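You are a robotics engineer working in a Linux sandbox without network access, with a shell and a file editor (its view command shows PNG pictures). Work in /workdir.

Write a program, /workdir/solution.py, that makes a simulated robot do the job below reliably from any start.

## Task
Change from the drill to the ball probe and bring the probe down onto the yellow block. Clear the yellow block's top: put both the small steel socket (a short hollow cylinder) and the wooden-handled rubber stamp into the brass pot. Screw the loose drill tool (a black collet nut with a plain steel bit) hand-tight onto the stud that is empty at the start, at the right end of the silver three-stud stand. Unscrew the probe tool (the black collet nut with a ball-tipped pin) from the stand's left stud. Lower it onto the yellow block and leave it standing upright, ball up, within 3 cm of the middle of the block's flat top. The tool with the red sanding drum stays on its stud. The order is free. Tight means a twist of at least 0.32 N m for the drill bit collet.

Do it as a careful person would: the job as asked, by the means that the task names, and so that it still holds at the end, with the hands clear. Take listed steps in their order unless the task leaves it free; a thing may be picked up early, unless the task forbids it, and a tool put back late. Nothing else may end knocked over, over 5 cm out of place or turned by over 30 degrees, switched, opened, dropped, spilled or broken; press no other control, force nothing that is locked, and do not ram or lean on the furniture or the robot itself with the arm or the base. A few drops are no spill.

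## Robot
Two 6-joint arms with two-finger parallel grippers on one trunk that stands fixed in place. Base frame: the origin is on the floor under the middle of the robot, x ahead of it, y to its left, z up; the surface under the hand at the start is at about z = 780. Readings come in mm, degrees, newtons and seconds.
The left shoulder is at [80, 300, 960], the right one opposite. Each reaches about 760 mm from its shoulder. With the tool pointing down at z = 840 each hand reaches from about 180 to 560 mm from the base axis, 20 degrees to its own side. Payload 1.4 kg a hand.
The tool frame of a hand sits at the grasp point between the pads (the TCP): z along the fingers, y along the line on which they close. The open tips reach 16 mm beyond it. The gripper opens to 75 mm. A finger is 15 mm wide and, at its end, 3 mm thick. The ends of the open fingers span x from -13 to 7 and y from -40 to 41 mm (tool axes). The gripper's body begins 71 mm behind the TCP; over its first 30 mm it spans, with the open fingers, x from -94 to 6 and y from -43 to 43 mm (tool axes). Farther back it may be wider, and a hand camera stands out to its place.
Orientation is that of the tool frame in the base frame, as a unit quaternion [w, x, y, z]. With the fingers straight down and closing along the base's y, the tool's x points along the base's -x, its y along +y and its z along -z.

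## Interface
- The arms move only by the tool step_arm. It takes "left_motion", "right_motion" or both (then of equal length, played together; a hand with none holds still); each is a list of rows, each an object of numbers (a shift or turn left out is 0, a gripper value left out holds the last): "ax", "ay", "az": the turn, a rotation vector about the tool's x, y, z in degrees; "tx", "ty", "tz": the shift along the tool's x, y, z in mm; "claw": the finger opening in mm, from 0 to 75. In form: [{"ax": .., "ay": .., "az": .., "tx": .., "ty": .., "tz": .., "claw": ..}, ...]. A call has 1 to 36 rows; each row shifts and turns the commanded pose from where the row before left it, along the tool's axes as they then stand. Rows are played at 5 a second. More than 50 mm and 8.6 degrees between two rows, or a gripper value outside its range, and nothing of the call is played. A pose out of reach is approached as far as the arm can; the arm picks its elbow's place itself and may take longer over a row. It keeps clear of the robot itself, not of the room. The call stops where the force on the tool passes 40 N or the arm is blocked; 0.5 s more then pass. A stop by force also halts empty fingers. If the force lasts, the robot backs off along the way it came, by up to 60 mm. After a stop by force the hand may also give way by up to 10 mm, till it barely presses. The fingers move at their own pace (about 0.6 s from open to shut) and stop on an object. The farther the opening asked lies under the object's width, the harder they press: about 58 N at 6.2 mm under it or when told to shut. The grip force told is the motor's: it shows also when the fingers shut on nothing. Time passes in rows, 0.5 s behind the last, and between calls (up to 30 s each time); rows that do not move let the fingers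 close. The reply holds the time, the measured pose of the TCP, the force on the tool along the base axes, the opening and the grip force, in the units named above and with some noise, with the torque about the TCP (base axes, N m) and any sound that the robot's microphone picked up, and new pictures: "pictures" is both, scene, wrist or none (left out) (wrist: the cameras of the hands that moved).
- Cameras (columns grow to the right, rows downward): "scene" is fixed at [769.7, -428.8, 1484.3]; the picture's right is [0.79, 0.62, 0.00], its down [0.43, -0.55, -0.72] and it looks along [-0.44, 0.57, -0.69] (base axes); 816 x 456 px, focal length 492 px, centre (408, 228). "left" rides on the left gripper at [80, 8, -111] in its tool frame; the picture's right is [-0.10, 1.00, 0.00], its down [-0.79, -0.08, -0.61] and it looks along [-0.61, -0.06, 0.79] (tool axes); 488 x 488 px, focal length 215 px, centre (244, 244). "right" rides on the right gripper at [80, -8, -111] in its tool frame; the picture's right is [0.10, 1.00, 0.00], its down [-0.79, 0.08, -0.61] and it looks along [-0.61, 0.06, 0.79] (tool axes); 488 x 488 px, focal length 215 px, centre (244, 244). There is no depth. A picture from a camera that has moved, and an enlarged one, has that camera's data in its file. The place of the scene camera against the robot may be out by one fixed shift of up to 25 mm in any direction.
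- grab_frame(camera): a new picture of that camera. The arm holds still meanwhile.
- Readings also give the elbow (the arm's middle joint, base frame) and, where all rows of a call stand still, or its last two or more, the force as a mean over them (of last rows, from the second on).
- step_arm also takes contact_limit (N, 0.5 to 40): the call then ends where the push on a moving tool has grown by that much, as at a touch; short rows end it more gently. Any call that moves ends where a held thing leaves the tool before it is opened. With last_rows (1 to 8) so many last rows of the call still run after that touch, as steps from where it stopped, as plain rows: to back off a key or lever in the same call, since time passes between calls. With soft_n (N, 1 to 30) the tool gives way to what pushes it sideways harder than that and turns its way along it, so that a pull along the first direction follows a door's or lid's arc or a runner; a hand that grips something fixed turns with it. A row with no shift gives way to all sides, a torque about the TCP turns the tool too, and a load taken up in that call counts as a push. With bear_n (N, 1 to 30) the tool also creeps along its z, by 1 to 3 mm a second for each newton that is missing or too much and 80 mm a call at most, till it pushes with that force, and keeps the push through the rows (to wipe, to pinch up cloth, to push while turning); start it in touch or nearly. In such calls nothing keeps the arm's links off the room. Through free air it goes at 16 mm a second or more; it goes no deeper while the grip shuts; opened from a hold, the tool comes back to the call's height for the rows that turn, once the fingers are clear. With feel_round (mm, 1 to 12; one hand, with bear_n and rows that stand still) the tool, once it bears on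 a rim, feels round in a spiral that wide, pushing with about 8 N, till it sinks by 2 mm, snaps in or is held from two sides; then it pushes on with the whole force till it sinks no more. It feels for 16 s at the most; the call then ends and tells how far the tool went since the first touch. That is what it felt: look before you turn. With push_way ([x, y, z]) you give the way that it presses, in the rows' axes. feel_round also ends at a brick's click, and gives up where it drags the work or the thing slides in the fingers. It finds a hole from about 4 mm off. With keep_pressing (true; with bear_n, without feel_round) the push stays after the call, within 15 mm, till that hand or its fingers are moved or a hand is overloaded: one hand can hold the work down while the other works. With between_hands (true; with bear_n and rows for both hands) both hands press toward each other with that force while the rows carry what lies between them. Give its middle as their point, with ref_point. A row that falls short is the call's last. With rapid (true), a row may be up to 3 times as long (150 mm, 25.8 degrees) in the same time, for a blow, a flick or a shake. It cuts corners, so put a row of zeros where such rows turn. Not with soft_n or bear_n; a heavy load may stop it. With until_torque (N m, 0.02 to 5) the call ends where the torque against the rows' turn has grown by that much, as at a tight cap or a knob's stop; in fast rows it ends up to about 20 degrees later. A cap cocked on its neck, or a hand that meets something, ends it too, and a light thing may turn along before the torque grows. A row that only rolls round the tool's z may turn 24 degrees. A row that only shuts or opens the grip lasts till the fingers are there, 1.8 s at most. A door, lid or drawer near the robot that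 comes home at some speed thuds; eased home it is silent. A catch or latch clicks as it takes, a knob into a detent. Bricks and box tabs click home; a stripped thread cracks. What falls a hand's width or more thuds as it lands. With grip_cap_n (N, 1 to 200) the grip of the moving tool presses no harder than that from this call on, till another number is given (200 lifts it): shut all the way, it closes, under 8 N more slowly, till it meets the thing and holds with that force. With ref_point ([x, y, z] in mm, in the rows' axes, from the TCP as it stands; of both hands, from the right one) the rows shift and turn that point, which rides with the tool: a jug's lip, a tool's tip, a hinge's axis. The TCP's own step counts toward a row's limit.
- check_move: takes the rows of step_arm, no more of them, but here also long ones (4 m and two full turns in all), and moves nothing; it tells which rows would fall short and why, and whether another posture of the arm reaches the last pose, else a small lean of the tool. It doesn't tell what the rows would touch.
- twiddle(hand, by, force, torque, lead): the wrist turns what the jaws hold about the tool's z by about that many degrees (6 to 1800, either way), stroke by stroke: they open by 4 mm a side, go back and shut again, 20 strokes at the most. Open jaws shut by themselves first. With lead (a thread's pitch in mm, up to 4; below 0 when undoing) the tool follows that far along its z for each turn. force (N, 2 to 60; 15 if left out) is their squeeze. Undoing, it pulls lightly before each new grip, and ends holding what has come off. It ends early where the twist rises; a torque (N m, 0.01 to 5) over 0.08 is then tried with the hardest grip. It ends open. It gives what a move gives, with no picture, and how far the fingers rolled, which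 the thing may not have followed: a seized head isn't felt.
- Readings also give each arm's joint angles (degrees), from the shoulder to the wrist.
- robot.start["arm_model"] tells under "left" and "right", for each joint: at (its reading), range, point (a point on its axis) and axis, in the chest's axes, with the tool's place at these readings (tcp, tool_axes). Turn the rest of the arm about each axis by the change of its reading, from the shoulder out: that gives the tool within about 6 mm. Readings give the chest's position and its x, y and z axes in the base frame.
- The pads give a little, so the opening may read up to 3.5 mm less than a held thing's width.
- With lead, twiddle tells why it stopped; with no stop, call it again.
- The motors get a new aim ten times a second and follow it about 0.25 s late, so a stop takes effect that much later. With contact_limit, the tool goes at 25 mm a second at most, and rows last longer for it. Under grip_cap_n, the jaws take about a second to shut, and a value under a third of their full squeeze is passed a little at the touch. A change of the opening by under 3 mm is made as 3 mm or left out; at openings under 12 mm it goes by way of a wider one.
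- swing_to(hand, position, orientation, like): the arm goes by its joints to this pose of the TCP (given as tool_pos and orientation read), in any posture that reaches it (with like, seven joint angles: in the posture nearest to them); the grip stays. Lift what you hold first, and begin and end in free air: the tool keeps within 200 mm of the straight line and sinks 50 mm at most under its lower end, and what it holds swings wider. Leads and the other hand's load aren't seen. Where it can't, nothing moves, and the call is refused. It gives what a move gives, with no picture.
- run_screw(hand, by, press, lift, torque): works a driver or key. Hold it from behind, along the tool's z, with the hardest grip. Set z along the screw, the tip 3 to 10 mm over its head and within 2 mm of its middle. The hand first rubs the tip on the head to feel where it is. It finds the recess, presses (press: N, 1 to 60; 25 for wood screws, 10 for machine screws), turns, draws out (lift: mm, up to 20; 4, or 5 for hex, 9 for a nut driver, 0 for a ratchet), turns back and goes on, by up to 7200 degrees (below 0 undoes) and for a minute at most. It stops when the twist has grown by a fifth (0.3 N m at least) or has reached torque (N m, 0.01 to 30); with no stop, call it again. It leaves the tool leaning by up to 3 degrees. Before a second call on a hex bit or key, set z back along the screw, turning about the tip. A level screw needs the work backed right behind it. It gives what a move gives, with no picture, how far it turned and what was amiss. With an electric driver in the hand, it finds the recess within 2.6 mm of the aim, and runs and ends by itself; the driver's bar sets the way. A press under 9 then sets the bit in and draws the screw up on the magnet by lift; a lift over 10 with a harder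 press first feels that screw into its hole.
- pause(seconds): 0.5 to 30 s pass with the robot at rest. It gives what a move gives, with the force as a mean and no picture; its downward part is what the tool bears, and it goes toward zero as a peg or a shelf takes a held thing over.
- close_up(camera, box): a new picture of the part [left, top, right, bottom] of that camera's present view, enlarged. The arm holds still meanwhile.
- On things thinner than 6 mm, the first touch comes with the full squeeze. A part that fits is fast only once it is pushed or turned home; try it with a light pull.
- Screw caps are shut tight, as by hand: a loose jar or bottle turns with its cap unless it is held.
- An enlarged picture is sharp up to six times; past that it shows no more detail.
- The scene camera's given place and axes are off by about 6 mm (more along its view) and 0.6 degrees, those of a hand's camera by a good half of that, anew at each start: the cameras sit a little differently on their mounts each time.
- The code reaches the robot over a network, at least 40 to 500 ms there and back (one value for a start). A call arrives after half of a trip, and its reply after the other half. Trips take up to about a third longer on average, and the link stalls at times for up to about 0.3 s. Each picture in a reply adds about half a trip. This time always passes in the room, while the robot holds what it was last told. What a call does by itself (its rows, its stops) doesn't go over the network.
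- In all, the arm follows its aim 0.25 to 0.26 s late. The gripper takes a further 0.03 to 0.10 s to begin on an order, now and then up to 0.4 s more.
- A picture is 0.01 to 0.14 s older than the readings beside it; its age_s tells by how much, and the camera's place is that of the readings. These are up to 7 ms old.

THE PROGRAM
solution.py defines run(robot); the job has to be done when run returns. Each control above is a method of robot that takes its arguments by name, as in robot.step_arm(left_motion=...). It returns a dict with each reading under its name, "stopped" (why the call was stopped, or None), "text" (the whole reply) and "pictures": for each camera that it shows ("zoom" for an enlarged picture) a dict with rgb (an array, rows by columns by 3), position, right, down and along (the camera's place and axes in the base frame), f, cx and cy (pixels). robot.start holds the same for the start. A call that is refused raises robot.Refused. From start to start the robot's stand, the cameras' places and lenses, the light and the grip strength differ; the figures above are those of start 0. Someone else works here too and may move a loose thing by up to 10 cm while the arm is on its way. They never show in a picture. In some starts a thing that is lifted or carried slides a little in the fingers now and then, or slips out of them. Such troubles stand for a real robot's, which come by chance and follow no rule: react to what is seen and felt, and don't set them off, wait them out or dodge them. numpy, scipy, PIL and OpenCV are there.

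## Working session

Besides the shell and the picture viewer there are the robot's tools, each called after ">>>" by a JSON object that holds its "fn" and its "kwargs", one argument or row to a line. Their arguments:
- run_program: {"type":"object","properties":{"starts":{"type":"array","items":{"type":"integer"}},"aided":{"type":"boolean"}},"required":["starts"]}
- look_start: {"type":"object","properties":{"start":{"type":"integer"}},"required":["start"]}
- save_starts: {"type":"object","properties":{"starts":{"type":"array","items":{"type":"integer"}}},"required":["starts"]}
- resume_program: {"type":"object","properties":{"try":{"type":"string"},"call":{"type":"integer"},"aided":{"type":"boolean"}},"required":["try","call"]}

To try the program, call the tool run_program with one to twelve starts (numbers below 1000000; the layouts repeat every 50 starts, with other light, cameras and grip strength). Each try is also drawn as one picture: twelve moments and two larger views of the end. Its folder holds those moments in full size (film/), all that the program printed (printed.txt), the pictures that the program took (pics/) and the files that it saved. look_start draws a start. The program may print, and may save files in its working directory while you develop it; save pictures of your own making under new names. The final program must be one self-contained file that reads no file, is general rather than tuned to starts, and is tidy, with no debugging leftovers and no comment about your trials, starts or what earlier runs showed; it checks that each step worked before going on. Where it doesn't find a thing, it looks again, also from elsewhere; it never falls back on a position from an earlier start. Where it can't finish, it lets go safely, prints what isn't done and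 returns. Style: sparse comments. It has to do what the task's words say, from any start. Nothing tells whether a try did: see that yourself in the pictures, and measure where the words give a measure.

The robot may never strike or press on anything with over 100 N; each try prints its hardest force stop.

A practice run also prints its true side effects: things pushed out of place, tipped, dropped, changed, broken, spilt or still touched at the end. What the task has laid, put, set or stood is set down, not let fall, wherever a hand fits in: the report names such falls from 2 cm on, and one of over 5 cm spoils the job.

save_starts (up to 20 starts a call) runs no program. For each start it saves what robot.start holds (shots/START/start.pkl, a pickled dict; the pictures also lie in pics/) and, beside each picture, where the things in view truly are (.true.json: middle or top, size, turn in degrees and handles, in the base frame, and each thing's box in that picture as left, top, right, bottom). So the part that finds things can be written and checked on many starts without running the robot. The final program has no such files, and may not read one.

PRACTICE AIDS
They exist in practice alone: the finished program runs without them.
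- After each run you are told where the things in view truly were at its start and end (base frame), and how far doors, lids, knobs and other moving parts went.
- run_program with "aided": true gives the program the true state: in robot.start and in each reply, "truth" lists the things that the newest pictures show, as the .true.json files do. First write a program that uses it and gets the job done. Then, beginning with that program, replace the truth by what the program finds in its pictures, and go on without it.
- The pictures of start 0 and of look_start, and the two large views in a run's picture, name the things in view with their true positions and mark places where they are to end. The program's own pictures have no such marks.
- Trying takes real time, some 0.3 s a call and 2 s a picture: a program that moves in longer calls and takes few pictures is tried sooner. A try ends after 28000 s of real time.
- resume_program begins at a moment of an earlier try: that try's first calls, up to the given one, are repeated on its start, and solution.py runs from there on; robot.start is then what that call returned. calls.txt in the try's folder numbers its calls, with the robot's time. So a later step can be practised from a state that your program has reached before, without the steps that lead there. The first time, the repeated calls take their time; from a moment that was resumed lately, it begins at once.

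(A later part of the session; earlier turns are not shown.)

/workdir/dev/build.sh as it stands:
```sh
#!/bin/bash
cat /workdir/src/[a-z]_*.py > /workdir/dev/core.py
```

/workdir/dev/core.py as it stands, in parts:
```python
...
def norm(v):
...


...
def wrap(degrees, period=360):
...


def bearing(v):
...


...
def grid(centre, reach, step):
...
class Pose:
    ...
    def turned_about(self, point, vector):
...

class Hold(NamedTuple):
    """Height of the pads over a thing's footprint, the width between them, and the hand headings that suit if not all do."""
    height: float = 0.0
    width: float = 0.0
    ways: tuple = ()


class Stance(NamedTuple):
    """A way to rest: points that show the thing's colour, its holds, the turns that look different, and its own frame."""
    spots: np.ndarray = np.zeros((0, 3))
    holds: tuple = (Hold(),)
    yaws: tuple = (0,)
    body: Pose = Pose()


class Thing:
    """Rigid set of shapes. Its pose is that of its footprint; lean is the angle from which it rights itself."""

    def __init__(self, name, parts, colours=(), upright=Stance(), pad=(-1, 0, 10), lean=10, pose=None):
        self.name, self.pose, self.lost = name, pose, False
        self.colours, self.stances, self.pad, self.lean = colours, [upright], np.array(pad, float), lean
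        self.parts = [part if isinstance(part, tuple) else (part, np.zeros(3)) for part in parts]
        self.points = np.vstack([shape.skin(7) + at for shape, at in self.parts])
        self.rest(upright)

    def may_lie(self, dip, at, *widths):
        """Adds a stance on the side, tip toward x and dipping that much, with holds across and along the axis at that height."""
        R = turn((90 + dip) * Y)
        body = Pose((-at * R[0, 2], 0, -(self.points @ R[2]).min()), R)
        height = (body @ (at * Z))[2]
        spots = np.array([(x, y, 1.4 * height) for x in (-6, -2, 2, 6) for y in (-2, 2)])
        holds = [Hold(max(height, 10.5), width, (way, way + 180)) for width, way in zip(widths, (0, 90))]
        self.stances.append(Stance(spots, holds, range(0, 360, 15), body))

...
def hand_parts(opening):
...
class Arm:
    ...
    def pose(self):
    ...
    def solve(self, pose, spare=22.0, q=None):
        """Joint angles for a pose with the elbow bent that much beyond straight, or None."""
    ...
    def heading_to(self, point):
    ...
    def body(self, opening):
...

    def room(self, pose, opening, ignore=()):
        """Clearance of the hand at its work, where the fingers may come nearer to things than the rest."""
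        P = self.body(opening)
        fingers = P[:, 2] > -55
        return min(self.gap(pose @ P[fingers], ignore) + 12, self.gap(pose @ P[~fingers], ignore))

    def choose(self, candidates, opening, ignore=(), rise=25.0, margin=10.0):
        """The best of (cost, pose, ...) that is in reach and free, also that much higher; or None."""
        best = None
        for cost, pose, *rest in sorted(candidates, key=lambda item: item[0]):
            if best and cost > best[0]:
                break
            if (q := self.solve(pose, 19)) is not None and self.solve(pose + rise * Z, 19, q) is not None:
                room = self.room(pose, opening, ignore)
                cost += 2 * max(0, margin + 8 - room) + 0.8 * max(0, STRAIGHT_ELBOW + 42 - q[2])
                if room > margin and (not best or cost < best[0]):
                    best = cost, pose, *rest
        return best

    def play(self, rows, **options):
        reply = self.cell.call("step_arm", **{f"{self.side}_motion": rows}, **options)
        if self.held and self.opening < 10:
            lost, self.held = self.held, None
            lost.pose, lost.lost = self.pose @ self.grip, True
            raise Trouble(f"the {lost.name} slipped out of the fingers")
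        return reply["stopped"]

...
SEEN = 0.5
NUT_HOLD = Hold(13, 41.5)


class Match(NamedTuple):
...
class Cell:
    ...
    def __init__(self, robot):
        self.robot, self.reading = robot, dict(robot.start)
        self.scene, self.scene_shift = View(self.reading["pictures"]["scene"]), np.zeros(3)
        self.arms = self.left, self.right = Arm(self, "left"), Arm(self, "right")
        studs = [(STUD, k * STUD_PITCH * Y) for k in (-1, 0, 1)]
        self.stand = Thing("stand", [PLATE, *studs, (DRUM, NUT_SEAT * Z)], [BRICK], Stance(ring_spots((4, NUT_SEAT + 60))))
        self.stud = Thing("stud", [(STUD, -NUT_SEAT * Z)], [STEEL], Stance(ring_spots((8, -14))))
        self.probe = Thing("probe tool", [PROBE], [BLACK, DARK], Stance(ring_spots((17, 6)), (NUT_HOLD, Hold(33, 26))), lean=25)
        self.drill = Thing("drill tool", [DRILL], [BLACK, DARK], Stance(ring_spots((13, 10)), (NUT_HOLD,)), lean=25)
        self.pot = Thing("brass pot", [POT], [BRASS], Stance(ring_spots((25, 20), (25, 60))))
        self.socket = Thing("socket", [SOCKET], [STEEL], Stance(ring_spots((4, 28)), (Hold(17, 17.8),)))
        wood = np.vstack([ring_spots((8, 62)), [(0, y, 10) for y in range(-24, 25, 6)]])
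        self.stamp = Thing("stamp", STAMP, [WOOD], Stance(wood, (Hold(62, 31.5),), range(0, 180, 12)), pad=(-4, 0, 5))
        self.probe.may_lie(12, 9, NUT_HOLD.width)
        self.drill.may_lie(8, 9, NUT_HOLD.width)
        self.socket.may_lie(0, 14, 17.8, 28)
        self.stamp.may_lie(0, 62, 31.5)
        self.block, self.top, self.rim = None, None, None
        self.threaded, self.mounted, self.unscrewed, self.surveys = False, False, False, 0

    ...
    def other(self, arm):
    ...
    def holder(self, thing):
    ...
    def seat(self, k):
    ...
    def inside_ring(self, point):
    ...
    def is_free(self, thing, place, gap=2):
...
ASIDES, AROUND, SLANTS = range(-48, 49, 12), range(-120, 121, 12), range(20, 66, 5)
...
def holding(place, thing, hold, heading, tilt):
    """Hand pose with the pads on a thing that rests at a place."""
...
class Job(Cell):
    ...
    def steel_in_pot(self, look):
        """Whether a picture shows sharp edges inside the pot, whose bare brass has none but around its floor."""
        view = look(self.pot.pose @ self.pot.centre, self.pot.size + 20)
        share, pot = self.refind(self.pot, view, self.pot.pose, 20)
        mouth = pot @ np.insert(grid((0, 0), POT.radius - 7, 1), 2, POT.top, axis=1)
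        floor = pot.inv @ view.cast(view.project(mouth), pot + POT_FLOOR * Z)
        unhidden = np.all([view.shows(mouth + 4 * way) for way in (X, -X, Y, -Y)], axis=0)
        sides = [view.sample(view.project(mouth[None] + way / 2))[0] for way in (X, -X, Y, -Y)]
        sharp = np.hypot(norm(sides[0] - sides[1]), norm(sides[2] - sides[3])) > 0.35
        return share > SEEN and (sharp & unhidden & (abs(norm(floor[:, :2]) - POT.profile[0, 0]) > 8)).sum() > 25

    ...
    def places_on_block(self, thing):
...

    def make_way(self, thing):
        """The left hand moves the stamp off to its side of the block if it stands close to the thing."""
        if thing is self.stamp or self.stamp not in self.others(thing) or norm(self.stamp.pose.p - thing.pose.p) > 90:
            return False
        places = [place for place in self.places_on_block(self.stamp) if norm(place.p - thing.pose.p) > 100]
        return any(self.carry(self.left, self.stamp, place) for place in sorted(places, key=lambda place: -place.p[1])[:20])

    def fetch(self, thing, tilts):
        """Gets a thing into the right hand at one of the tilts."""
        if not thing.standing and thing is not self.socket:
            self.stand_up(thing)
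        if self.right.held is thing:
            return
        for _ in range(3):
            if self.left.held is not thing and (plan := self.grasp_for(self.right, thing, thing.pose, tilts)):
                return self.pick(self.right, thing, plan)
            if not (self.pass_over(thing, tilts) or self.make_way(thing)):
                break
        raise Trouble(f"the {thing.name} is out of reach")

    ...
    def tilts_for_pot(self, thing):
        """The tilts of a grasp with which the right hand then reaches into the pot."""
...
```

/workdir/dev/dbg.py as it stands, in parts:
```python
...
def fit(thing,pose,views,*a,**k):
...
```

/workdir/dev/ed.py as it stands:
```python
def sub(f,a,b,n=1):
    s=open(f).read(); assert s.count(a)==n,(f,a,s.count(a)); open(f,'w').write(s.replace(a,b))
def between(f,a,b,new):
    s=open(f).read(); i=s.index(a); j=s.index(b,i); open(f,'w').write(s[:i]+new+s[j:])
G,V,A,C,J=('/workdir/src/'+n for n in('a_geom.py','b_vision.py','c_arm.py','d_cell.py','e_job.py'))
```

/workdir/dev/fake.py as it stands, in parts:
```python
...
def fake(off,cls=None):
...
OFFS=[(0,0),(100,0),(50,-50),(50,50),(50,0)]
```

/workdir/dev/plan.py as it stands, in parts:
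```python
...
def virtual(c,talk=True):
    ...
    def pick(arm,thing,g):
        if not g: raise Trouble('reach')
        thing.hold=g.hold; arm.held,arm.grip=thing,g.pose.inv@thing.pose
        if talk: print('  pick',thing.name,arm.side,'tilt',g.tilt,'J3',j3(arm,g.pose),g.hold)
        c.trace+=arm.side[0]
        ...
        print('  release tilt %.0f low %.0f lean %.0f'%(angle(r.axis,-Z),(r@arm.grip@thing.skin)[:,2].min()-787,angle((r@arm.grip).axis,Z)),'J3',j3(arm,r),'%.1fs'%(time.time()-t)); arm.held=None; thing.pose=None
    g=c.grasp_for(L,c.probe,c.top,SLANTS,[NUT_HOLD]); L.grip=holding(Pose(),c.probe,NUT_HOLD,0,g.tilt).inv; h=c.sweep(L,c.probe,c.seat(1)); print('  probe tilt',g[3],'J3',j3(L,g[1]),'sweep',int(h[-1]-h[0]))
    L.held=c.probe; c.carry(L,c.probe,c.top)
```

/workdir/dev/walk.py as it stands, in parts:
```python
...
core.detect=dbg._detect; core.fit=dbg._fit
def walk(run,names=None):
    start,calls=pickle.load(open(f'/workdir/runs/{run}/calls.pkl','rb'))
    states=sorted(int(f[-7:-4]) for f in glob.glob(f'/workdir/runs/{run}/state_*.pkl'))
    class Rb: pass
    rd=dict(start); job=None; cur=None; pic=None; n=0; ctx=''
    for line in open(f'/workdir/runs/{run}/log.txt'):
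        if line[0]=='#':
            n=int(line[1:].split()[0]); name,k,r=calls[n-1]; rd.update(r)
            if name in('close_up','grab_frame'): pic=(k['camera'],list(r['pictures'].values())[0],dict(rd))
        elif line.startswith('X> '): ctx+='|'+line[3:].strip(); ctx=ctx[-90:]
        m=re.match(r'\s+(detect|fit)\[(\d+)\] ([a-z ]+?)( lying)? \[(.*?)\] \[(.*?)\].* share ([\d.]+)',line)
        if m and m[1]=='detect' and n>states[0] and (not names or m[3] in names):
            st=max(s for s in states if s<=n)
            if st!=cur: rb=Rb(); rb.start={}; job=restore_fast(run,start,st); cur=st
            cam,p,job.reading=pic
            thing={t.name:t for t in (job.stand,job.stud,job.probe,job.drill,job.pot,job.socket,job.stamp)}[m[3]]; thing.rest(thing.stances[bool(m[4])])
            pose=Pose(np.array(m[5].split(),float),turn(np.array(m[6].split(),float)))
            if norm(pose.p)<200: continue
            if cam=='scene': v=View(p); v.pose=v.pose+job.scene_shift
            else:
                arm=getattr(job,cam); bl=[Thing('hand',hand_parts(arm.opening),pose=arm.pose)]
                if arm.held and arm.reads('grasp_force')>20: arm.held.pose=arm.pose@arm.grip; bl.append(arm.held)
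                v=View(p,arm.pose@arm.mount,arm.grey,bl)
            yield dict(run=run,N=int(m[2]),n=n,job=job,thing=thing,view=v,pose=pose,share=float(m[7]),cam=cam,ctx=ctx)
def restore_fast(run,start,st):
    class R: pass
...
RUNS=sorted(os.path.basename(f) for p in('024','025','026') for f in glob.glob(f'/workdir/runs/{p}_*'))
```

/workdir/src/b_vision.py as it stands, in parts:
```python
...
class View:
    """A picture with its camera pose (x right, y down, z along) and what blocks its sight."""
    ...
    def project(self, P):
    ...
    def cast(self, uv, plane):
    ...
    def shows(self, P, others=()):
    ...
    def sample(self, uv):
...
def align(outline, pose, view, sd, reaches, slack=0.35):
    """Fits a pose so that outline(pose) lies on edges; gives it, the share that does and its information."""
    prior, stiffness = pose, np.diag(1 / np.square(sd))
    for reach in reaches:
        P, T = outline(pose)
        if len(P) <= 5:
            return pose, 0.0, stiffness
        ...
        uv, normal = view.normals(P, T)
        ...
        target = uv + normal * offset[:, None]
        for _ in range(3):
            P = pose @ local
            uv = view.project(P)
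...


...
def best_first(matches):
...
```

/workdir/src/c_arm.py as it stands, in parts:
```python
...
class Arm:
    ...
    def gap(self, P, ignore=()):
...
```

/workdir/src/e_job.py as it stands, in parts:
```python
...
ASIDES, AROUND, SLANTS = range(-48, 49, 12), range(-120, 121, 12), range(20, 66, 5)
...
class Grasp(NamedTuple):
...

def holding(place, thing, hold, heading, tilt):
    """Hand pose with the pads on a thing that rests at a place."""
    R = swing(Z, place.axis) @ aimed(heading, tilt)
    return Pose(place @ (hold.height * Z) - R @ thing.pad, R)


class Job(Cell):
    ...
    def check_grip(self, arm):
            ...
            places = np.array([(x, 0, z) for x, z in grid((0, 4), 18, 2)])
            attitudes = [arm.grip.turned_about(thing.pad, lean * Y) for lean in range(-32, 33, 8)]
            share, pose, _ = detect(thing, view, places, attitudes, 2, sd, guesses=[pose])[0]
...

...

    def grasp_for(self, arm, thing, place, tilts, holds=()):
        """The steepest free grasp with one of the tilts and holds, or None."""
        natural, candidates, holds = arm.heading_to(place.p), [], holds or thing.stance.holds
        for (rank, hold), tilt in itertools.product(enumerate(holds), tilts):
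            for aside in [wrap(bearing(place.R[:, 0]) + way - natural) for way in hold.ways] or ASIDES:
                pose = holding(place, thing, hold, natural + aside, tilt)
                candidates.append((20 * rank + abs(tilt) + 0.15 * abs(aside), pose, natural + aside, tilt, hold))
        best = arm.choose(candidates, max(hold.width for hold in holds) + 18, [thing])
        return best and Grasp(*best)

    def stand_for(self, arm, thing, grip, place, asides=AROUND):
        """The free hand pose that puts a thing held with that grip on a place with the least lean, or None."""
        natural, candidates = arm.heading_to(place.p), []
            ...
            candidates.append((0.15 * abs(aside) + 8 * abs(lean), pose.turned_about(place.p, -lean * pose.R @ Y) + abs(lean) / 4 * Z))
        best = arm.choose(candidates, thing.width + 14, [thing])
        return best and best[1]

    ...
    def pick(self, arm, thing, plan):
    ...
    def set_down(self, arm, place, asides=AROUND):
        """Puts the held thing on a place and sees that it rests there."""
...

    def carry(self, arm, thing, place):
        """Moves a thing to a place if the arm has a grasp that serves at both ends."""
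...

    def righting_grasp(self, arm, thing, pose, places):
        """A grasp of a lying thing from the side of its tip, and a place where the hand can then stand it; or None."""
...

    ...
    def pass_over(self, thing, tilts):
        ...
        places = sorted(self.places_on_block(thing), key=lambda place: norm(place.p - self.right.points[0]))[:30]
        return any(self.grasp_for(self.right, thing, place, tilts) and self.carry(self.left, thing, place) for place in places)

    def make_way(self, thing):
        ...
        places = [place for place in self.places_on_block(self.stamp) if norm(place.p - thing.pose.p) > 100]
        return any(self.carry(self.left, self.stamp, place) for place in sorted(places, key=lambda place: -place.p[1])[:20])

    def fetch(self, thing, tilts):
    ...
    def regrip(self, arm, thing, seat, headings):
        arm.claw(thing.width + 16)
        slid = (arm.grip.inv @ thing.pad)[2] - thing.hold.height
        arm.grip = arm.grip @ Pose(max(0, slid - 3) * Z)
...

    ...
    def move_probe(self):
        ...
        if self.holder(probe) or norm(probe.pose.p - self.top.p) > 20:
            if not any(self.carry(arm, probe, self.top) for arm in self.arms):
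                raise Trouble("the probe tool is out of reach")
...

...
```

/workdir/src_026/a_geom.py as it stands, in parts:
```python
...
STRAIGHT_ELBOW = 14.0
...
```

```bash
cd /workdir/dev; python3 - <<'E'
s=open('walk.py').read()
s=s.replace("def walk(run,names=None):","def walk(run,names=None,inhand=False):").replace("if m and m[1]=='detect' and n>","if m and (m[1]=='detect' or inhand) and n>")
s=s.replace("            if norm(pose.p)<200: continue\n","            if (norm(pose.p)<200)!=inhand: continue\n")
s=s.replace("                v=View(p,arm.pose@arm.mount,arm.grey,bl)\n","                v=View(p,arm.pose@arm.mount,arm.grey,bl)\n                if inhand: v=View(p,arm.mount,arm.grey,[Thing('hand',hand_parts(arm.opening),pose=Pose())])\n")
open('walk.py','w').write(s)
E
cat > t5.py <<'E'
from walk import *
for run in [r for r in RUNS if r[:3]!='025'][int(sys.argv[1])::2]:
    for d in walk(run,inhand=True):
        t=d['thing']; r=core.fit(t,d['pose'],d['view'],[4,1,4,1.5,6,1.5],reaches=(1.2,.8))
        print(run,d['N'],t.name.replace(' ','_'),d['share'],'%.2f'%r[1],flush=True)
E
python3 t5.py 0 > /tmp/ds0.txt 2>&1 & python3 t5.py 1 > /tmp/ds1.txt 2>&1; wait; cat /tmp/ds0.txt /tmp/ds1.txt > /tmp/ds.txt; python3 - <<'E'
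import numpy as np,collections
R=[l.split() for l in open('/tmp/ds.txt') if l.startswith('02')]
g=collections.defaultdict(list)
for r in R: g[r[2]].append([float(x) for x in r[3:5]])
for k,v in g.items(): v=np.array(v); print(k,len(v),np.percentile(v[:,0],[0,5,50]).round(2),np.percentile(v[:,1],[0,5,50]).round(2),'drop',np.sort(v[:,0]-v[:,1])[-4:].round(2))
E
grep -v "^02" /tmp/ds.txt | head -5
cat > t3.py <<'E'
from walk import *
for run in [r for r in RUNS if r[:3]!='025'][int(sys.argv[1])::2]:
    released=False; o=''
    for d in walk(run,['brass pot']):
        j,v,pot=d['job'],d['view'],d['pose']
        released|='release 5' in d['ctx']
        if d['share']<.5 or 'stamp' in d['ctx'].split('put_in_pot')[-1]: continue
        j.pot.pose=pot; r=j.steel_in_pot(lambda *a:v); o+=' '+(d['cam'][0] if released else 'held')+':'+str(int(r))
    print(run,o,flush=True)
E
python3 t3.py 0 > /tmp/ds0.txt 2>&1 & python3 t3.py 1 > /tmp/ds1.txt 2>&1; wait; cat /tmp/ds0.txt /tmp/ds1.txt
```

```text
drill_tool 50 [0.59 0.87 0.92] [0.58 0.86 0.92] drop [0.01 0.02 0.02 0.03]
socket 85 [0.69 0.77 0.91] [0.73 0.78 0.92] drop [0.04 0.05 0.05 0.06]
stamp 62 [0.72 0.86 0.92] [0.7  0.86 0.91] drop [0.02 0.02 0.04 0.04]
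probe_tool 57 [0.47 0.66 0.88] [0.46 0.67 0.88] drop [0.03 0.03 0.03 0.07]
024_start11  held:1 held:1 r:0 s:0 r:1
024_start15  held:0 held:1 r:1 s:0 r:1
024_start21  held:0 held:0 r:1 s:0 r:1
024_start23  held:0 held:0 r:1 s:1
024_start25  held:0 held:0 held:0 held:1 r:1 s:1
024_start27  held:0 held:1 r:1 s:0 r:1
026_start26 
026_start29  held:0 held:1 r:1 s:0 r:1
026_start31  held:0 held:1 r:0 s:1
026_start33  held:0 held:1 r:1 s:0
026_start35  held:0 held:0 r:0 s:0 r:1
026_start37  held:0 held:0 r:1 s:1
024_start12  held:0 held:0 r:0 s:0 r:0 r:0 l:0
024_start20  held:0 held:1 r:0 s:1
024_start22  held:0 held:0 held:0 held:0 r:0 s:0 r:0
024_start24  held:0 held:0 r:1 s:0 r:1 r:1 l:0
024_start26  held:0 held:0 r:1 s:1
024_start3  held:0 held:0 r:1 s:0 r:1
026_start28  held:1 held:1 r:1 r:1
026_start30  held:1 held:0 r:1 s:1
026_start32  held:0 held:1 r:0 s:1
026_start34  held:0 held:0 r:1 s:0 r:1 r:1 l:0
026_start36  held:0 held:0 r:1 s:0 r:1
026_start38  held:0 held:1 r:1 s:0
```

```bash
cd /workdir/dev; cat > t3.py <<'E'
from walk import *
def cnt(self,view,pot,band,th):
        mouth = pot @ np.insert(grid((0, 0), POT.radius - 7, 1), 2, POT.top, axis=1)
        floor = pot.inv @ view.cast(view.project(mouth), pot + POT_FLOOR * Z)
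        unhidden = np.all([view.shows(mouth + 4 * way) for way in (X, -X, Y, -Y)], axis=0)
        sides = [view.sample(view.project(mouth[None] + way / 2))[0] for way in (X, -X, Y, -Y)]
        sharp = np.hypot(norm(sides[0] - sides[1]), norm(sides[2] - sides[3])) > th
        return (sharp & unhidden & (abs(norm(floor[:, :2]) - POT.profile[0, 0]) > band)).sum()
for run in [r for r in RUNS if r[:3]!='025'][int(sys.argv[1])::2]:
    released=False; o=''
    for d in walk(run,['brass pot']):
        j,v,pot=d['job'],d['view'],d['pose']
        released|='release 5' in d['ctx']
        if not released or d['share']<.5 or 'stamp' in d['ctx'].split('put_in_pot')[-1]: continue
        o+='  '+d['cam'][0]+str(d['N'])+':'+'/'.join(str(cnt(j,v,pot,*a)) for a in((8,.35),(6,.35),(6,.28)))
    print(run,o,flush=True)
E
python3 t3.py 0 > /tmp/ds0.txt 2>&1 & python3 t3.py 1 > /tmp/ds1.txt 2>&1; wait; cat /tmp/ds0.txt /tmp/ds1.txt
```

```text
024_start11   r41:18/18/20  s42:0/0/0  r43:73/73/83
024_start15   r41:42/67/80  s42:0/0/0  r43:86/108/131
024_start21   r41:33/33/36  s42:0/0/0  r43:68/68/74
024_start23   r44:77/87/105  s45:31/37/40
024_start25   r51:33/56/74  s52:77/112/132
024_start27   r42:52/57/70  s43:0/0/0  r44:61/73/94
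026_start26 
026_start29   r43:49/57/66  s44:0/0/0  r45:50/57/72
026_start31   r43:19/19/22  s44:152/185/215
026_start33   r43:60/63/70  s44:18/20/27
026_start35   r43:23/23/23  s44:0/0/0  r45:79/79/89
026_start37   r43:43/43/50  s44:105/120/144
024_start12   r36:0/0/0  s37:0/0/0  r38:0/0/0  r39:0/0/0  l40:0/0/0
024_start20   r43:18/19/27  s44:165/165/182
024_start22   r41:23/30/33  s42:0/0/0  r43:20/41/47
024_start24   r57:62/79/93  s58:8/8/8  r59:71/90/115  r60:33/33/36  l61:0/0/0
024_start26   r41:65/76/89  s42:87/122/142
024_start3   r49:63/63/70  s50:0/0/0  r51:95/107/116
026_start28   r78:237/245/309  r79:320/334/385
026_start30   r43:85/101/125  s44:42/42/54
026_start32   r38:9/23/25  s39:99/111/127
026_start34   r43:62/71/80  s44:8/12/14  r45:62/68/77  r46:39/39/45  l47:0/0/0
026_start36   r43:60/67/75  s44:15/20/20  r45:65/82/97
026_start38   r43:75/86/102  s44:13/15/18
```

```bash
cd /workdir/dev; python3 - <<'E'
from ed import *
sub(J,"norm(sides[2] - sides[3])) > 0.35","norm(sides[2] - sides[3])) > 0.3")
sub(J,"POT.profile[0, 0]) > 8)).sum() > 25","POT.profile[0, 0]) > 6)).sum() > 12")
E
./build.sh; grep -l "socket was not where" ../runs/0{19,20,24,26}*/log.txt | while read f; do echo -n "$f: "; awk '/detect.* socket \[/{ if(!m) a=$3 $4; else if(!p && /share 0.[789]/){b=$3" "$4" "$5; p=1} } /socket was not where/{m=1} END{print a, "->", b}' $f; done
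cat > cover4.py <<'E'
from plan import *
off=OFFS[int(sys.argv[1])]; print(off)
for x in range(64,-65,-16):
    row=''
    for y in range(112,-81,-16):
        c=fake(off,Job); virtual(c,False); c.drill.pose=c.seat(-1); s=c.socket; s.pose=c.top@Pose((x,y,0))
        if c.inside_ring(s.pose.p)<5 or norm(np.array([x,y-34]))>105 or not c.is_free(s,s.pose,8): row+='     '; continue
        try: c.fetch(s,c.tilts_for_pot(s)); row+='%5s'%c.trace
        except Trouble: row+='%5s'%(c.trace+'X')
    print('%4d'%x,row,flush=True)
E
(timeout 550 python3 cover4.py 1 > /tmp/c1.txt 2>&1 &  timeout 550 python3 cover4.py 3 > /tmp/c3.txt 2>&1; wait); cat /tmp/c1.txt /tmp/c3.txt
```

```text
../runs/019_start2/log.txt: [592.5-31.5 -> [597.4 -31.7 830.3]
../runs/020_start10/log.txt: [534.67.8 -> [576.7 25.2 826.8]
../runs/020_start12/log.txt: [569.5-36.2 -> 
../runs/020_start14/log.txt: [604.416.3 -> [606.4 14.6 831.5]
../runs/020_start19/log.txt: [643.4116. -> [574.2 107.8 837.1]
../runs/024_start20/log.txt: [571.3144.4 -> [572.6 144.8 841.2]
../runs/024_start25/log.txt: [542.416.9 -> [544.6 15.3 830.
../runs/026_start26/log.txt: [685.9121.3 -> [733.8 141.9 834.5]
../runs/026_start28/log.txt: [647.167.6 -> [681.6 158.8 832.7]
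../runs/026_start34/log.txt: [713.177.7 -> 
(100, 0)
  64               X    X    X    X   lX   lX   lX   lX   lX          
(50, 50)
  64              lr   lr   lr   lr   lr  llr  llr   lX   lX          
  48         lr   lr   lr   lr   lr   lr  llr  llr  llr  llr          
  32    lr   lr   lr   lr   lr   lr   lr                              
  16    lr   lr   lr   lr   lr   lr   lr                              
   0    lr   lr   lr   lr   lr   lr   lr                              
 -16    lr   lr   lr   lr   lr   lr   lr                              
 -32    lr   lr   lr   lr   lr   lr   lr                              
```

```bash
cd /workdir/dev; cat > t1.py <<'E'
from plan import *
c=fake(OFFS[1],Job); s=c.socket; c.drill.pose=c.seat(-1); c.stamp.pose=None; arm=c.left
for xy in (32,30),(48,30),(64,30),(64,-30),(72,80),(48,-70):
    s.pose=c.top@Pose((*xy,0)); nat=arm.heading_to(s.pose.p); print(xy,s.pose.p)
    for h in 17,20,23:
        out=''
        for tilt in range(40,86,5):
            p=holding(s.pose,s,Hold(h,17.8),nat,tilt); q=arm.solve(p,3); q2=arm.solve(p+25*Z,3)
            P=arm.body(36); f=P[:,2]>-55
            out+=f' {tilt}:'+('   -    ' if q is None else '%2d/%2d,%2d,%2d'%(q[2],0 if q2 is None else q2[2],arm.gap(p@P[f],[s]),arm.gap(p@P[~f],[s])))
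        print('  ',h,out)
E
python3 t1.py
```

```text
(32, 30) [712.  139.9 837.1]
   17  40:   -     45:   -     50:43/38, 7,16 55:56/53, 7, 7 60:66/64, 7,-1 65:73/72, 7,-9 70:79/78, 8,-16 75:83/83, 8,-22 80:87/87, 8,-28 85:89/89, 9,-29
   20  40:   -     45:   -     50:42/37,10,19 55:56/53,10, 9 60:66/64,10, 0 65:73/72,10,-8 70:79/78,11,-14 75:83/83,11,-21 80:87/87,11,-27 85:89/89,12,-32
   23  40:   -     45:   -     50:42/36,13,21 55:56/53,13,11 60:65/63,13, 0 65:73/71,13,-6 70:79/78,14,-13 75:83/83,14,-21 80:87/87,14,-27 85:89/89,15,-33
(48, 30) [728.  139.9 837.1]
   17  40:   -     45:   -     50:23/ 0, 7, 7 55:46/42, 7,-3 60:57/55, 7,-13 65:66/64, 7,-20 70:72/71, 8,-28 75:77/77, 8,-34 80:81/81, 8,-34 85:83/83, 9,-34
   20  40:   -     45:   -     50:22/ 0,10,10 55:45/42,10,-1 60:57/55,10,-11 65:66/64,10,-19 70:72/71,11,-27 75:77/77,11,-33 80:81/81,11,-33 85:83/83,12,-33
   23  40:   -     45:   -     50:20/ 0,13,13 55:45/41,13, 0 60:57/55,13,-9 65:66/64,13,-19 70:72/71,14,-25 75:77/76,14,-33 80:81/81,14,-33 85:83/83,15,-34
(64, 30) [744.  139.9 837.1]
   17  40:   -     45:   -     50:   -     55:30/21, 7,-5 60:47/44, 7,-18 65:58/56, 7,-30 70:65/64, 8,-31 75:70/70, 8,-34 80:74/74, 8,-34 85:76/77, 9,-34
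   20  40:   -     45:   -     50:   -     55:29/18,10,-2 60:47/44,10,-15 65:57/56,10,-27 70:65/64,11,-30 75:70/70,11,-34 80:74/74,11,-34 85:77/77,12,-34
   23  40:   -     45:   -     50:   -     55:28/ 0,13, 0 60:47/43,13,-12 65:57/55,13,-24 70:65/63,14,-33 75:70/70,14,-34 80:74/74,14,-33 85:77/77,15,-34
(64, -30) [744.   80.1 832.9]
   17  40:   -     45:   -     50:   -     55:   -     60:31/25, 7,-18 65:46/44, 7,-30 70:56/55, 8,-32 75:62/62, 8,-34 80:66/66, 8,-34 85:69/70, 9,-34
   20  40:   -     45:   -     50:   -     55:   -     60:30/24,10,-15 65:46/44,10,-27 70:55/54,11,-33 75:62/61,11,-34 80:66/66,11,-34 85:69/70,12,-34
   23  40:   -     45:   -     50:   -     55:   -     60:30/22,13,-12 65:46/44,13,-24 70:55/54,14,-33 75:62/61,14,-34 80:66/66,14,-33 85:69/70,15,-34
(72, 80) [752.  189.8 840.6]
   17  40:   -     45:   -     50:   -     55:33/26, 7,-5 60:49/46, 7,-18 65:59/57, 7,-30 70:66/65, 8,-34 75:71/71, 8,-34 80:75/75, 8,-34 85:77/78, 9,-34
   20  40:   -     45:   -     50:   -     55:32/25,10,-2 60:49/46,10,-15 65:59/57,10,-27 70:66/65,11,-32 75:71/71,11,-34 80:75/75,11,-33 85:78/78,12,-34
   23  40:   -     45:   -     50:   -     55:32/23,13, 0 60:48/45,13,-12 65:59/57,13,-24 70:66/65,14,-33 75:71/71,14,-33 80:75/75,14,-31 85:78/78,15,-34
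(48, -70) [728.   40.2 830.1]
   17  40:   -     45:   -     50:   -     55:   -     60:33/28, 7,-18 65:47/45, 7,-30 70:56/55, 8,-31 75:63/62, 8,-34 80:67/67, 8,-34 85:70/70, 9,-34
   20  40:   -     45:   -     50:   -     55:   -     60:32/27,10,-15 65:47/45,10,-27 70:56/55,11,-30 75:63/62,11,-33 80:67/67,11,-33 85:70/70,12,-34
   23  40:   -     45:   -     50:   -     55:   -     60:31/25,13,-12 65:47/45,13,-24 70:56/55,14,-33 75:62/62,14,-34 80:67/67,14,-33 85:70/70,15,-34
```

```bash
cd /workdir/dev; grep -n "\.pad\|pad=" ../src/*.py; cat > e2.py <<'E'
from ed import *
between(G,"class Hold(NamedTuple):","class Stance",'''class Hold(NamedTuple):
    """A grip: its height over the thing's footprint, its width, the hand headings that suit if not all do,
    the point of the pads that it uses, and the room that the hand should keep."""
    height: float = 0.0
    width: float = 0.0
    ways: tuple = ()
    pad: tuple = (-1, 0, 10)
    margin: float = 10.0


''')
sub(G,"upright=Stance(), pad=(-1, 0, 10), lean=10","upright=Stance(), lean=10")
sub(G,"self.colours, self.stances, self.pad, self.lean = colours, [upright], np.array(pad, float), lean","self.colours, self.stances, self.lean = colours, [upright], lean")
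sub(G,"holds = [Hold(max(height, 10.5), width, (way, way + 180)) for","holds = [Hold(max(height, 10.5), width, (way, way + 180), self.hold.pad) for")
sub(C,"(Hold(17, 17.8),)))","(Hold(17, 17.8), FINGERTIPS)))")
sub(C,"NUT_HOLD = Hold(13, 41.5)\n","NUT_HOLD = Hold(13, 41.5)\nFINGERTIPS = Hold(22.5, 17.8, pad=(-1, 0, 14), margin=3)\n")
sub(C,"(Hold(62, 31.5),), range(0, 180, 12)), pad=(-4, 0, 5))","(Hold(62, 31.5, pad=(-4, 0, 5)),), range(0, 180, 12)))")
sub(J,"R @ thing.pad, R)","R @ hold.pad, R)")
sub(J,"turned_about(thing.pad, lean * Y)","turned_about(thing.hold.pad, lean * Y)")
sub(J,"(arm.grip.inv @ thing.pad)","(arm.grip.inv @ thing.hold.pad)")
between(A,"    def room(self","    def play(self",'''    def choose(self, candidates, opening, ignore=(), rise=25.0, margin=10.0):
        """The best of (cost, pose, ...) that is in reach, also that much higher, and free; or None.
        The fingers may come as near to things as they like, the rest of the hand keeps the margin."""
        best, P = None, self.body(opening)
        fingers = P[:, 2] > -55
        for cost, pose, *rest in sorted(candidates, key=lambda item: item[0]):
            if best and cost > best[0]:
                break
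            if (q := self.solve(pose, 9 + margin)) is not None and self.solve(pose + rise * Z, 9 + margin, q) is not None:
                room = min(self.gap(pose @ P[fingers], ignore) + 2, self.gap(pose @ P[~fingers], ignore) - margin)
                cost += 2 * max(0, 8 - room) + 0.8 * max(0, STRAIGHT_ELBOW + 42 - q[2])
                if room > 0 and (not best or cost < best[0]):
                    best = cost, pose, *rest
        return best

''')
between(J,"    def grasp_for(self","    def stand_for",'''    def grasp_for(self, arm, thing, place, tilts, holds=()):
        """The steepest free grasp with one of the tilts and the first of the holds that has one; or None."""
        natural = arm.heading_to(place.p)
        for hold in holds or thing.stance.holds:
            asides = [wrap(bearing(place.R[:, 0]) + way - natural) for way in hold.ways] or ASIDES
            candidates = [(abs(tilt) + 0.15 * abs(aside), holding(place, thing, hold, natural + aside, tilt), natural + aside, tilt)
                          for tilt, aside in itertools.product(tilts, asides)]
            if best := arm.choose(candidates, hold.width + 18, [thing], margin=hold.margin):
                return Grasp(*best, hold)
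        return None

''')
sub(J,"def holding(place, thing, hold, heading, tilt):","def holding(place, hold, heading, tilt):")
s=open(J).read()
import re
s=re.sub(r"holding\(([\w.()]+), (thing|probe), ",r"holding(\1, ",s); open(J,'w').write(s)
sub(J,"best = arm.choose(candidates, thing.width + 14, [thing])\n        return best and best[1]","best = arm.choose(candidates, thing.width + 14, [thing], margin=thing.hold.margin)\n        return best and best[1]")
between(J,"    def carry(self","    def righting_grasp",'''    def carry(self, arm, thing, places):
        """Moves a thing to the first of the places for which the arm has a grasp that serves at both ends."""
        if self.holder(thing) is self.other(arm):
            return False
        for hold in thing.stance.holds:
            starts = [plan for tilt in np.arange(20, 66, 2.5 if hold is FINGERTIPS else 5)
                      if (plan := self.grasp_for(arm, thing, thing.pose, [tilt], [hold]))]
            for place in places if starts or arm.held else ():
                if not arm.held:
                    costs = [(-max(start.cost, end.cost), start) for start in starts
                             if (end := self.grasp_for(arm, thing, place, [start.tilt], [hold]))]
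                    if not costs:
                        continue
                    self.pick(arm, thing, best_first(costs)[0][1])
                self.set_down(arm, place)
                return True
        return False

''')
sub(J,'''        return any(self.grasp_for(self.right, thing, place, tilts) and self.carry(self.left, thing, place) for place in places)
''','''        holds = [hold for hold in thing.stance.holds if hold is not FINGERTIPS]
        return self.carry(self.left, thing, [place for place in places if self.grasp_for(self.right, thing, place, tilts, holds)])
''')
sub(J,'''        return any(self.carry(self.left, self.stamp, place) for place in sorted(places, key=lambda place: -place.p[1])[:20])
''','''        return self.carry(self.left, self.stamp, sorted(places, key=lambda place: -place.p[1])[:20])
''')
sub(J,"self.carry(arm, probe, self.top)","self.carry(arm, probe, [self.top])")
E
python3 e2.py; grep -n "holding(" ../src/e_job.py
```

```text
../src/a_geom.py:245:    def __init__(self, name, parts, colours=(), upright=Stance(), pad=(-1, 0, 10), lean=10, pose=None):
../src/a_geom.py:247:        self.colours, self.stances, self.pad, self.lean = colours, [upright], np.array(pad, float), lean
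../src/d_cell.py:35:        self.stamp = Thing("stamp", STAMP, [WOOD], Stance(wood, (Hold(62, 31.5),), range(0, 180, 12)), pad=(-4, 0, 5))
../src/d_cell.py:202:            return plane @ np.pad(grid(plane.inv @ near, reach, step), ((0, 0), (0, 1)))
../src/e_job.py:20:    return Pose(place @ (hold.height * Z) - R @ thing.pad, R)
../src/e_job.py:72:            attitudes = [arm.grip.turned_about(thing.pad, lean * Y) for lean in range(-32, 33, 8)]
../src/e_job.py:332:        slid = (arm.grip.inv @ thing.pad)[2] - thing.hold.height
17:def holding(place, hold, heading, tilt):
150:            candidates = [(abs(tilt) + 0.15 * abs(aside), holding(place, hold, natural + aside, tilt), natural + aside, tilt)
175:            return holding(thing.pose, plan.hold, plan.heading + first.twist_to(thing.pose)[5] * (not thing.standing), plan.tilt)
437:            arm.grip = holding(Pose(), NUT_HOLD, 0, plan.tilt).inv
458:                      if arm.solve(holding(over, thing.hold, arm.heading_to(over.p), tilt), 19) is not None), 55)
```

```bash
cd /workdir/dev; cat > e3.py <<'E'
from ed import *
sub(C,"(Hold(17, 17.8), FINGERTIPS)))","(Hold(17, 17.8),)))")
between(J,"    def carry(self","    def righting_grasp",'''    def grasp_for_both(self, arm, thing, places, holds):
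        """A grasp of the thing and the first of the places at which that grasp serves too; or None."""
        for hold in holds:
            tilts = np.arange(45, 66, 2.5) if hold is FINGERTIPS else SLANTS
            starts = [start for tilt in tilts if (start := self.grasp_for(arm, thing, thing.pose, [tilt], [hold]))]
            for place in places:
                ends = [self.grasp_for(arm, thing, place, [start.tilt], [hold]) for start in starts]
                if pairs := [(-max(start.cost, end.cost), start) for start, end in zip(starts, ends) if end]:
                    return best_first(pairs)[0][1], place
        return None

    def carry(self, arm, thing, places, holds=()):
        """Moves a thing to the first of the places that the arm can take it to; tells whether there was one."""
        if not self.holder(thing) and (found := self.grasp_for_both(arm, thing, places, holds or thing.stance.holds)):
            self.pick(arm, thing, found[0])
            places = [found[1]]
        if possible := arm.held is thing and bool(places):
            self.set_down(arm, places[0])
        return possible

''')
between(J,"        holds = [hold for hold in thing.stance.holds if hold is not","    def make_way",'''        places = (place for place in places if self.grasp_for(self.right, thing, place, tilts))
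        return self.carry(self.left, thing, list(itertools.islice(places, 8)))

''')
sub(J,'''    def fetch(self''','''    def draw_in(self, thing):
        """Takes a socket that stands at the limit of reach by the fingertips and sets it nearer."""
        if thing is not self.socket or not thing.standing:
            return False
        places = [place for place in self.places_on_block(thing) if place.p[0] < thing.pose.p[0] - 40]
        places.sort(key=lambda place: norm(place.p - thing.pose.p))
        return any(self.carry(arm, thing, places[::3], [FINGERTIPS]) for arm in self.arms)

    def fetch(self''')
sub(J,'''        for _ in range(3):
            if self.left.held is not''','''        for _ in range(5):
            if self.left.held is not''')
sub(J,"or self.make_way(thing)):","or self.make_way(thing) or self.draw_in(thing)):")
E
python3 e3.py; ./build.sh; sed -i 's/holding(Pose(),c.probe,NUT_HOLD/holding(Pose(),NUT_HOLD/; s/c.carry(L,c.probe,c.top)/c.carry(L,c.probe,[c.top])/; s/,g.hold)/,g.hold[:2])/' plan.py; (time python3 plan.py) > /tmp/plan.txt 2>&1 &
cd /workdir/dev; timeout 560 python3 cover4.py 1 > /tmp/c1.txt 2>&1; wait; cat /tmp/c1.txt; grep -E "^\(|pick|real|Error" /tmp/plan.txt
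```

```text
(100, 0)
  64             llr  llr    X    X   lX   lX   lX   lX   lX          
  48         lr   lr   lr  llr  llXllllXllllr   lX   lX   lX          
  32    lr   lr   lr   lr   lr   lr   lr                              
  16    lr   lr   lr   lr   lr   lr   lr                              
   0    lr   lr   lr   lr   lr   lr   lr                              
 -16    lr   lr   lr   lr   lr   lr   lr                              
 -32    lr   lr   lr   lr   lr   lr   lr                              
 -48         lr   lr   lr   lr   lr   lr   lr   lr    r    r          
 -64              lr   lr   lr   lr   lr   lr   lr    r    r          
(0, 0)
  pick drill tool right tilt 20 J3 87 (13, 41.5)
  pick socket left tilt 25 J3 55 (17, 17.8)
  pick socket right tilt 25 J3 50 (17, 17.8)
  pick stamp right tilt 45 J3 53 (62, 31.5)
(100, 0)
  pick drill tool right tilt 25 J3 55 (13, 41.5)
  pick socket left tilt 45 J3 49 (17, 17.8)
  pick socket right tilt 45 J3 49 (17, 17.8)
  pick stamp left tilt 50 J3 43 (62, 31.5)
  pick stamp right tilt 55 J3 61 (62, 31.5)
(50, -50)
  pick drill tool right tilt 20 J3 75 (13, 41.5)
  pick socket left tilt 35 J3 42 (17, 17.8)
  pick socket right tilt 30 J3 52 (17, 17.8)
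  pick stamp right tilt 50 J3 56 (62, 31.5)
(50, 50)
  pick drill tool right tilt 20 J3 57 (13, 41.5)
  pick socket left tilt 30 J3 47 (17, 17.8)
  pick socket right tilt 45 J3 59 (17, 17.8)
  pick stamp right tilt 60 J3 43 (62, 31.5)
(50, 0)
  pick drill tool right tilt 20 J3 68 (13, 41.5)
  pick socket left tilt 35 J3 54 (17, 17.8)
  pick socket right tilt 35 J3 50 (17, 17.8)
  pick stamp right tilt 60 J3 62 (62, 31.5)
real	0m35.231s
```

```bash
cd /workdir/dev; cat > t1.py <<'E'
from plan import *
for x,y in (48,48),(48,32),(48,0),(58,28),(64,48):
    c=fake(OFFS[1],Job); virtual(c); c.drill.pose=c.seat(-1); s=c.socket; s.pose=c.top@Pose((x,y,0)); print(x,y); t=time.time()
    try: c.fetch(s,c.tilts_for_pot(s))
    except Trouble as e: print('  ',e)
    print('  %.0fs'%(time.time()-t))
E
python3 t1.py
```

```text
48 48
  pick socket left tilt 52.5 J3 43 (22.5, 17.8)
  set [680.  157.9 838.3] lean 0 tilt 51 head -25 [ 11.5  51.   69.    9.5  81.9 -11.3]
  pick socket left tilt 45 J3 51 (17, 17.8)
  set [620.   38.2 830. ] lean 0 tilt 42 head -61 [ 20.4  62.8  43.8  38.7  65.6 -33.7]
  pick socket right tilt 45 J3 49 (17, 17.8)
  4s
48 32
  pick stamp left tilt 55 J3 57 (62, 31.5)
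  set [632.  181.8 840. ] lean 0 tilt 53 head -24 [ 10.3  36.7  88.2   2.1  81.5 -10.9]
  pick socket left tilt 52.5 J3 36 (22.5, 17.8)
   set
  5s
48 0
  pick stamp left tilt 55 J3 57 (62, 31.5)
  set [644.  193.8 840.9] lean 0 tilt 54 head -10 [11.9 38.1 86.5  1.1 93.6 -2.3]
  pick socket left tilt 55.0 J3 37 (22.5, 17.8)
  set [680. 110. 835.] lean 0 tilt 55 head -5 [ 21.   53.6  67.5   5.6 105.2   6.2]
  pick socket left tilt 45.0 J3 45 (22.5, 17.8)
  set [632. 110. 835.] lean 0 tilt 42 head -42 [ 15.4  50.7  64.7  24.8  74.2 -22.4]
  pick socket left tilt 45 J3 64 (17, 17.8)
  set [620.   38.2 830. ] lean 0 tilt 42 head -61 [ 20.4  62.7  43.9  38.7  65.6 -33.7]
  pick socket right tilt 45 J3 49 (17, 17.8)
  9s
58 28
  pick stamp left tilt 55 J3 57 (62, 31.5)
  set [644.  193.8 840.9] lean 0 tilt 54 head -10 [11.9 38.1 86.5  1.1 93.6 -2.3]
   the socket is out of reach
  4s
64 48
   the socket is out of reach
  2s
```

```bash
cd /workdir; ls; ls src dev; cat dev/build.sh; wc -l src/*.py dev/core.py; cat solution.py
```

```text
dev
pics
runs
shots
solution.py
src
src_020
src_024
src_026
start0
summ.py
dev:
__pycache__
band.py
build.sh
cap.py
cap2.py
cmdtrack.py
col.py
core.py
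core_020.py
core_024.py
core_025.py
core_026.py
cover.py
cover2.py
cover3.py
cover4.py
dbg.py
e1.py
e2.py
e3.py
ed.py
err.py
err2.py
ev.py
exp_screw.py
fake.py
faults.py
fing.py
fing2.py
fr.py
geo.py
grab.py
kin.py
lib0.py
line.npy
mont.py
p.py
plan.py
replay.py
ring2.py
ringdbg.py
scen.py
shp.py
slips.py
sol_dev.py
sol_fault.py
sol_res.py
st48.pkl
state.py
svload.py
t1.py
t2.py
t3.py
t4.py
t5.py
vis0.py
walk.py

src:
a_geom.py
b_vision.py
c_arm.py
d_cell.py
e_job.py
#!/bin/bash
cat /workdir/src/[a-z]_*.py > /workdir/dev/core.py
   325 src/a_geom.py
   214 src/b_vision.py
   293 src/c_arm.py
   243 src/d_cell.py
   589 src/e_job.py
  1664 dev/core.py
  3328 total
import sys; sys.path.insert(0,'/workdir/dev')
from dbg import *
import core
run=wrap_run(core.run)
```

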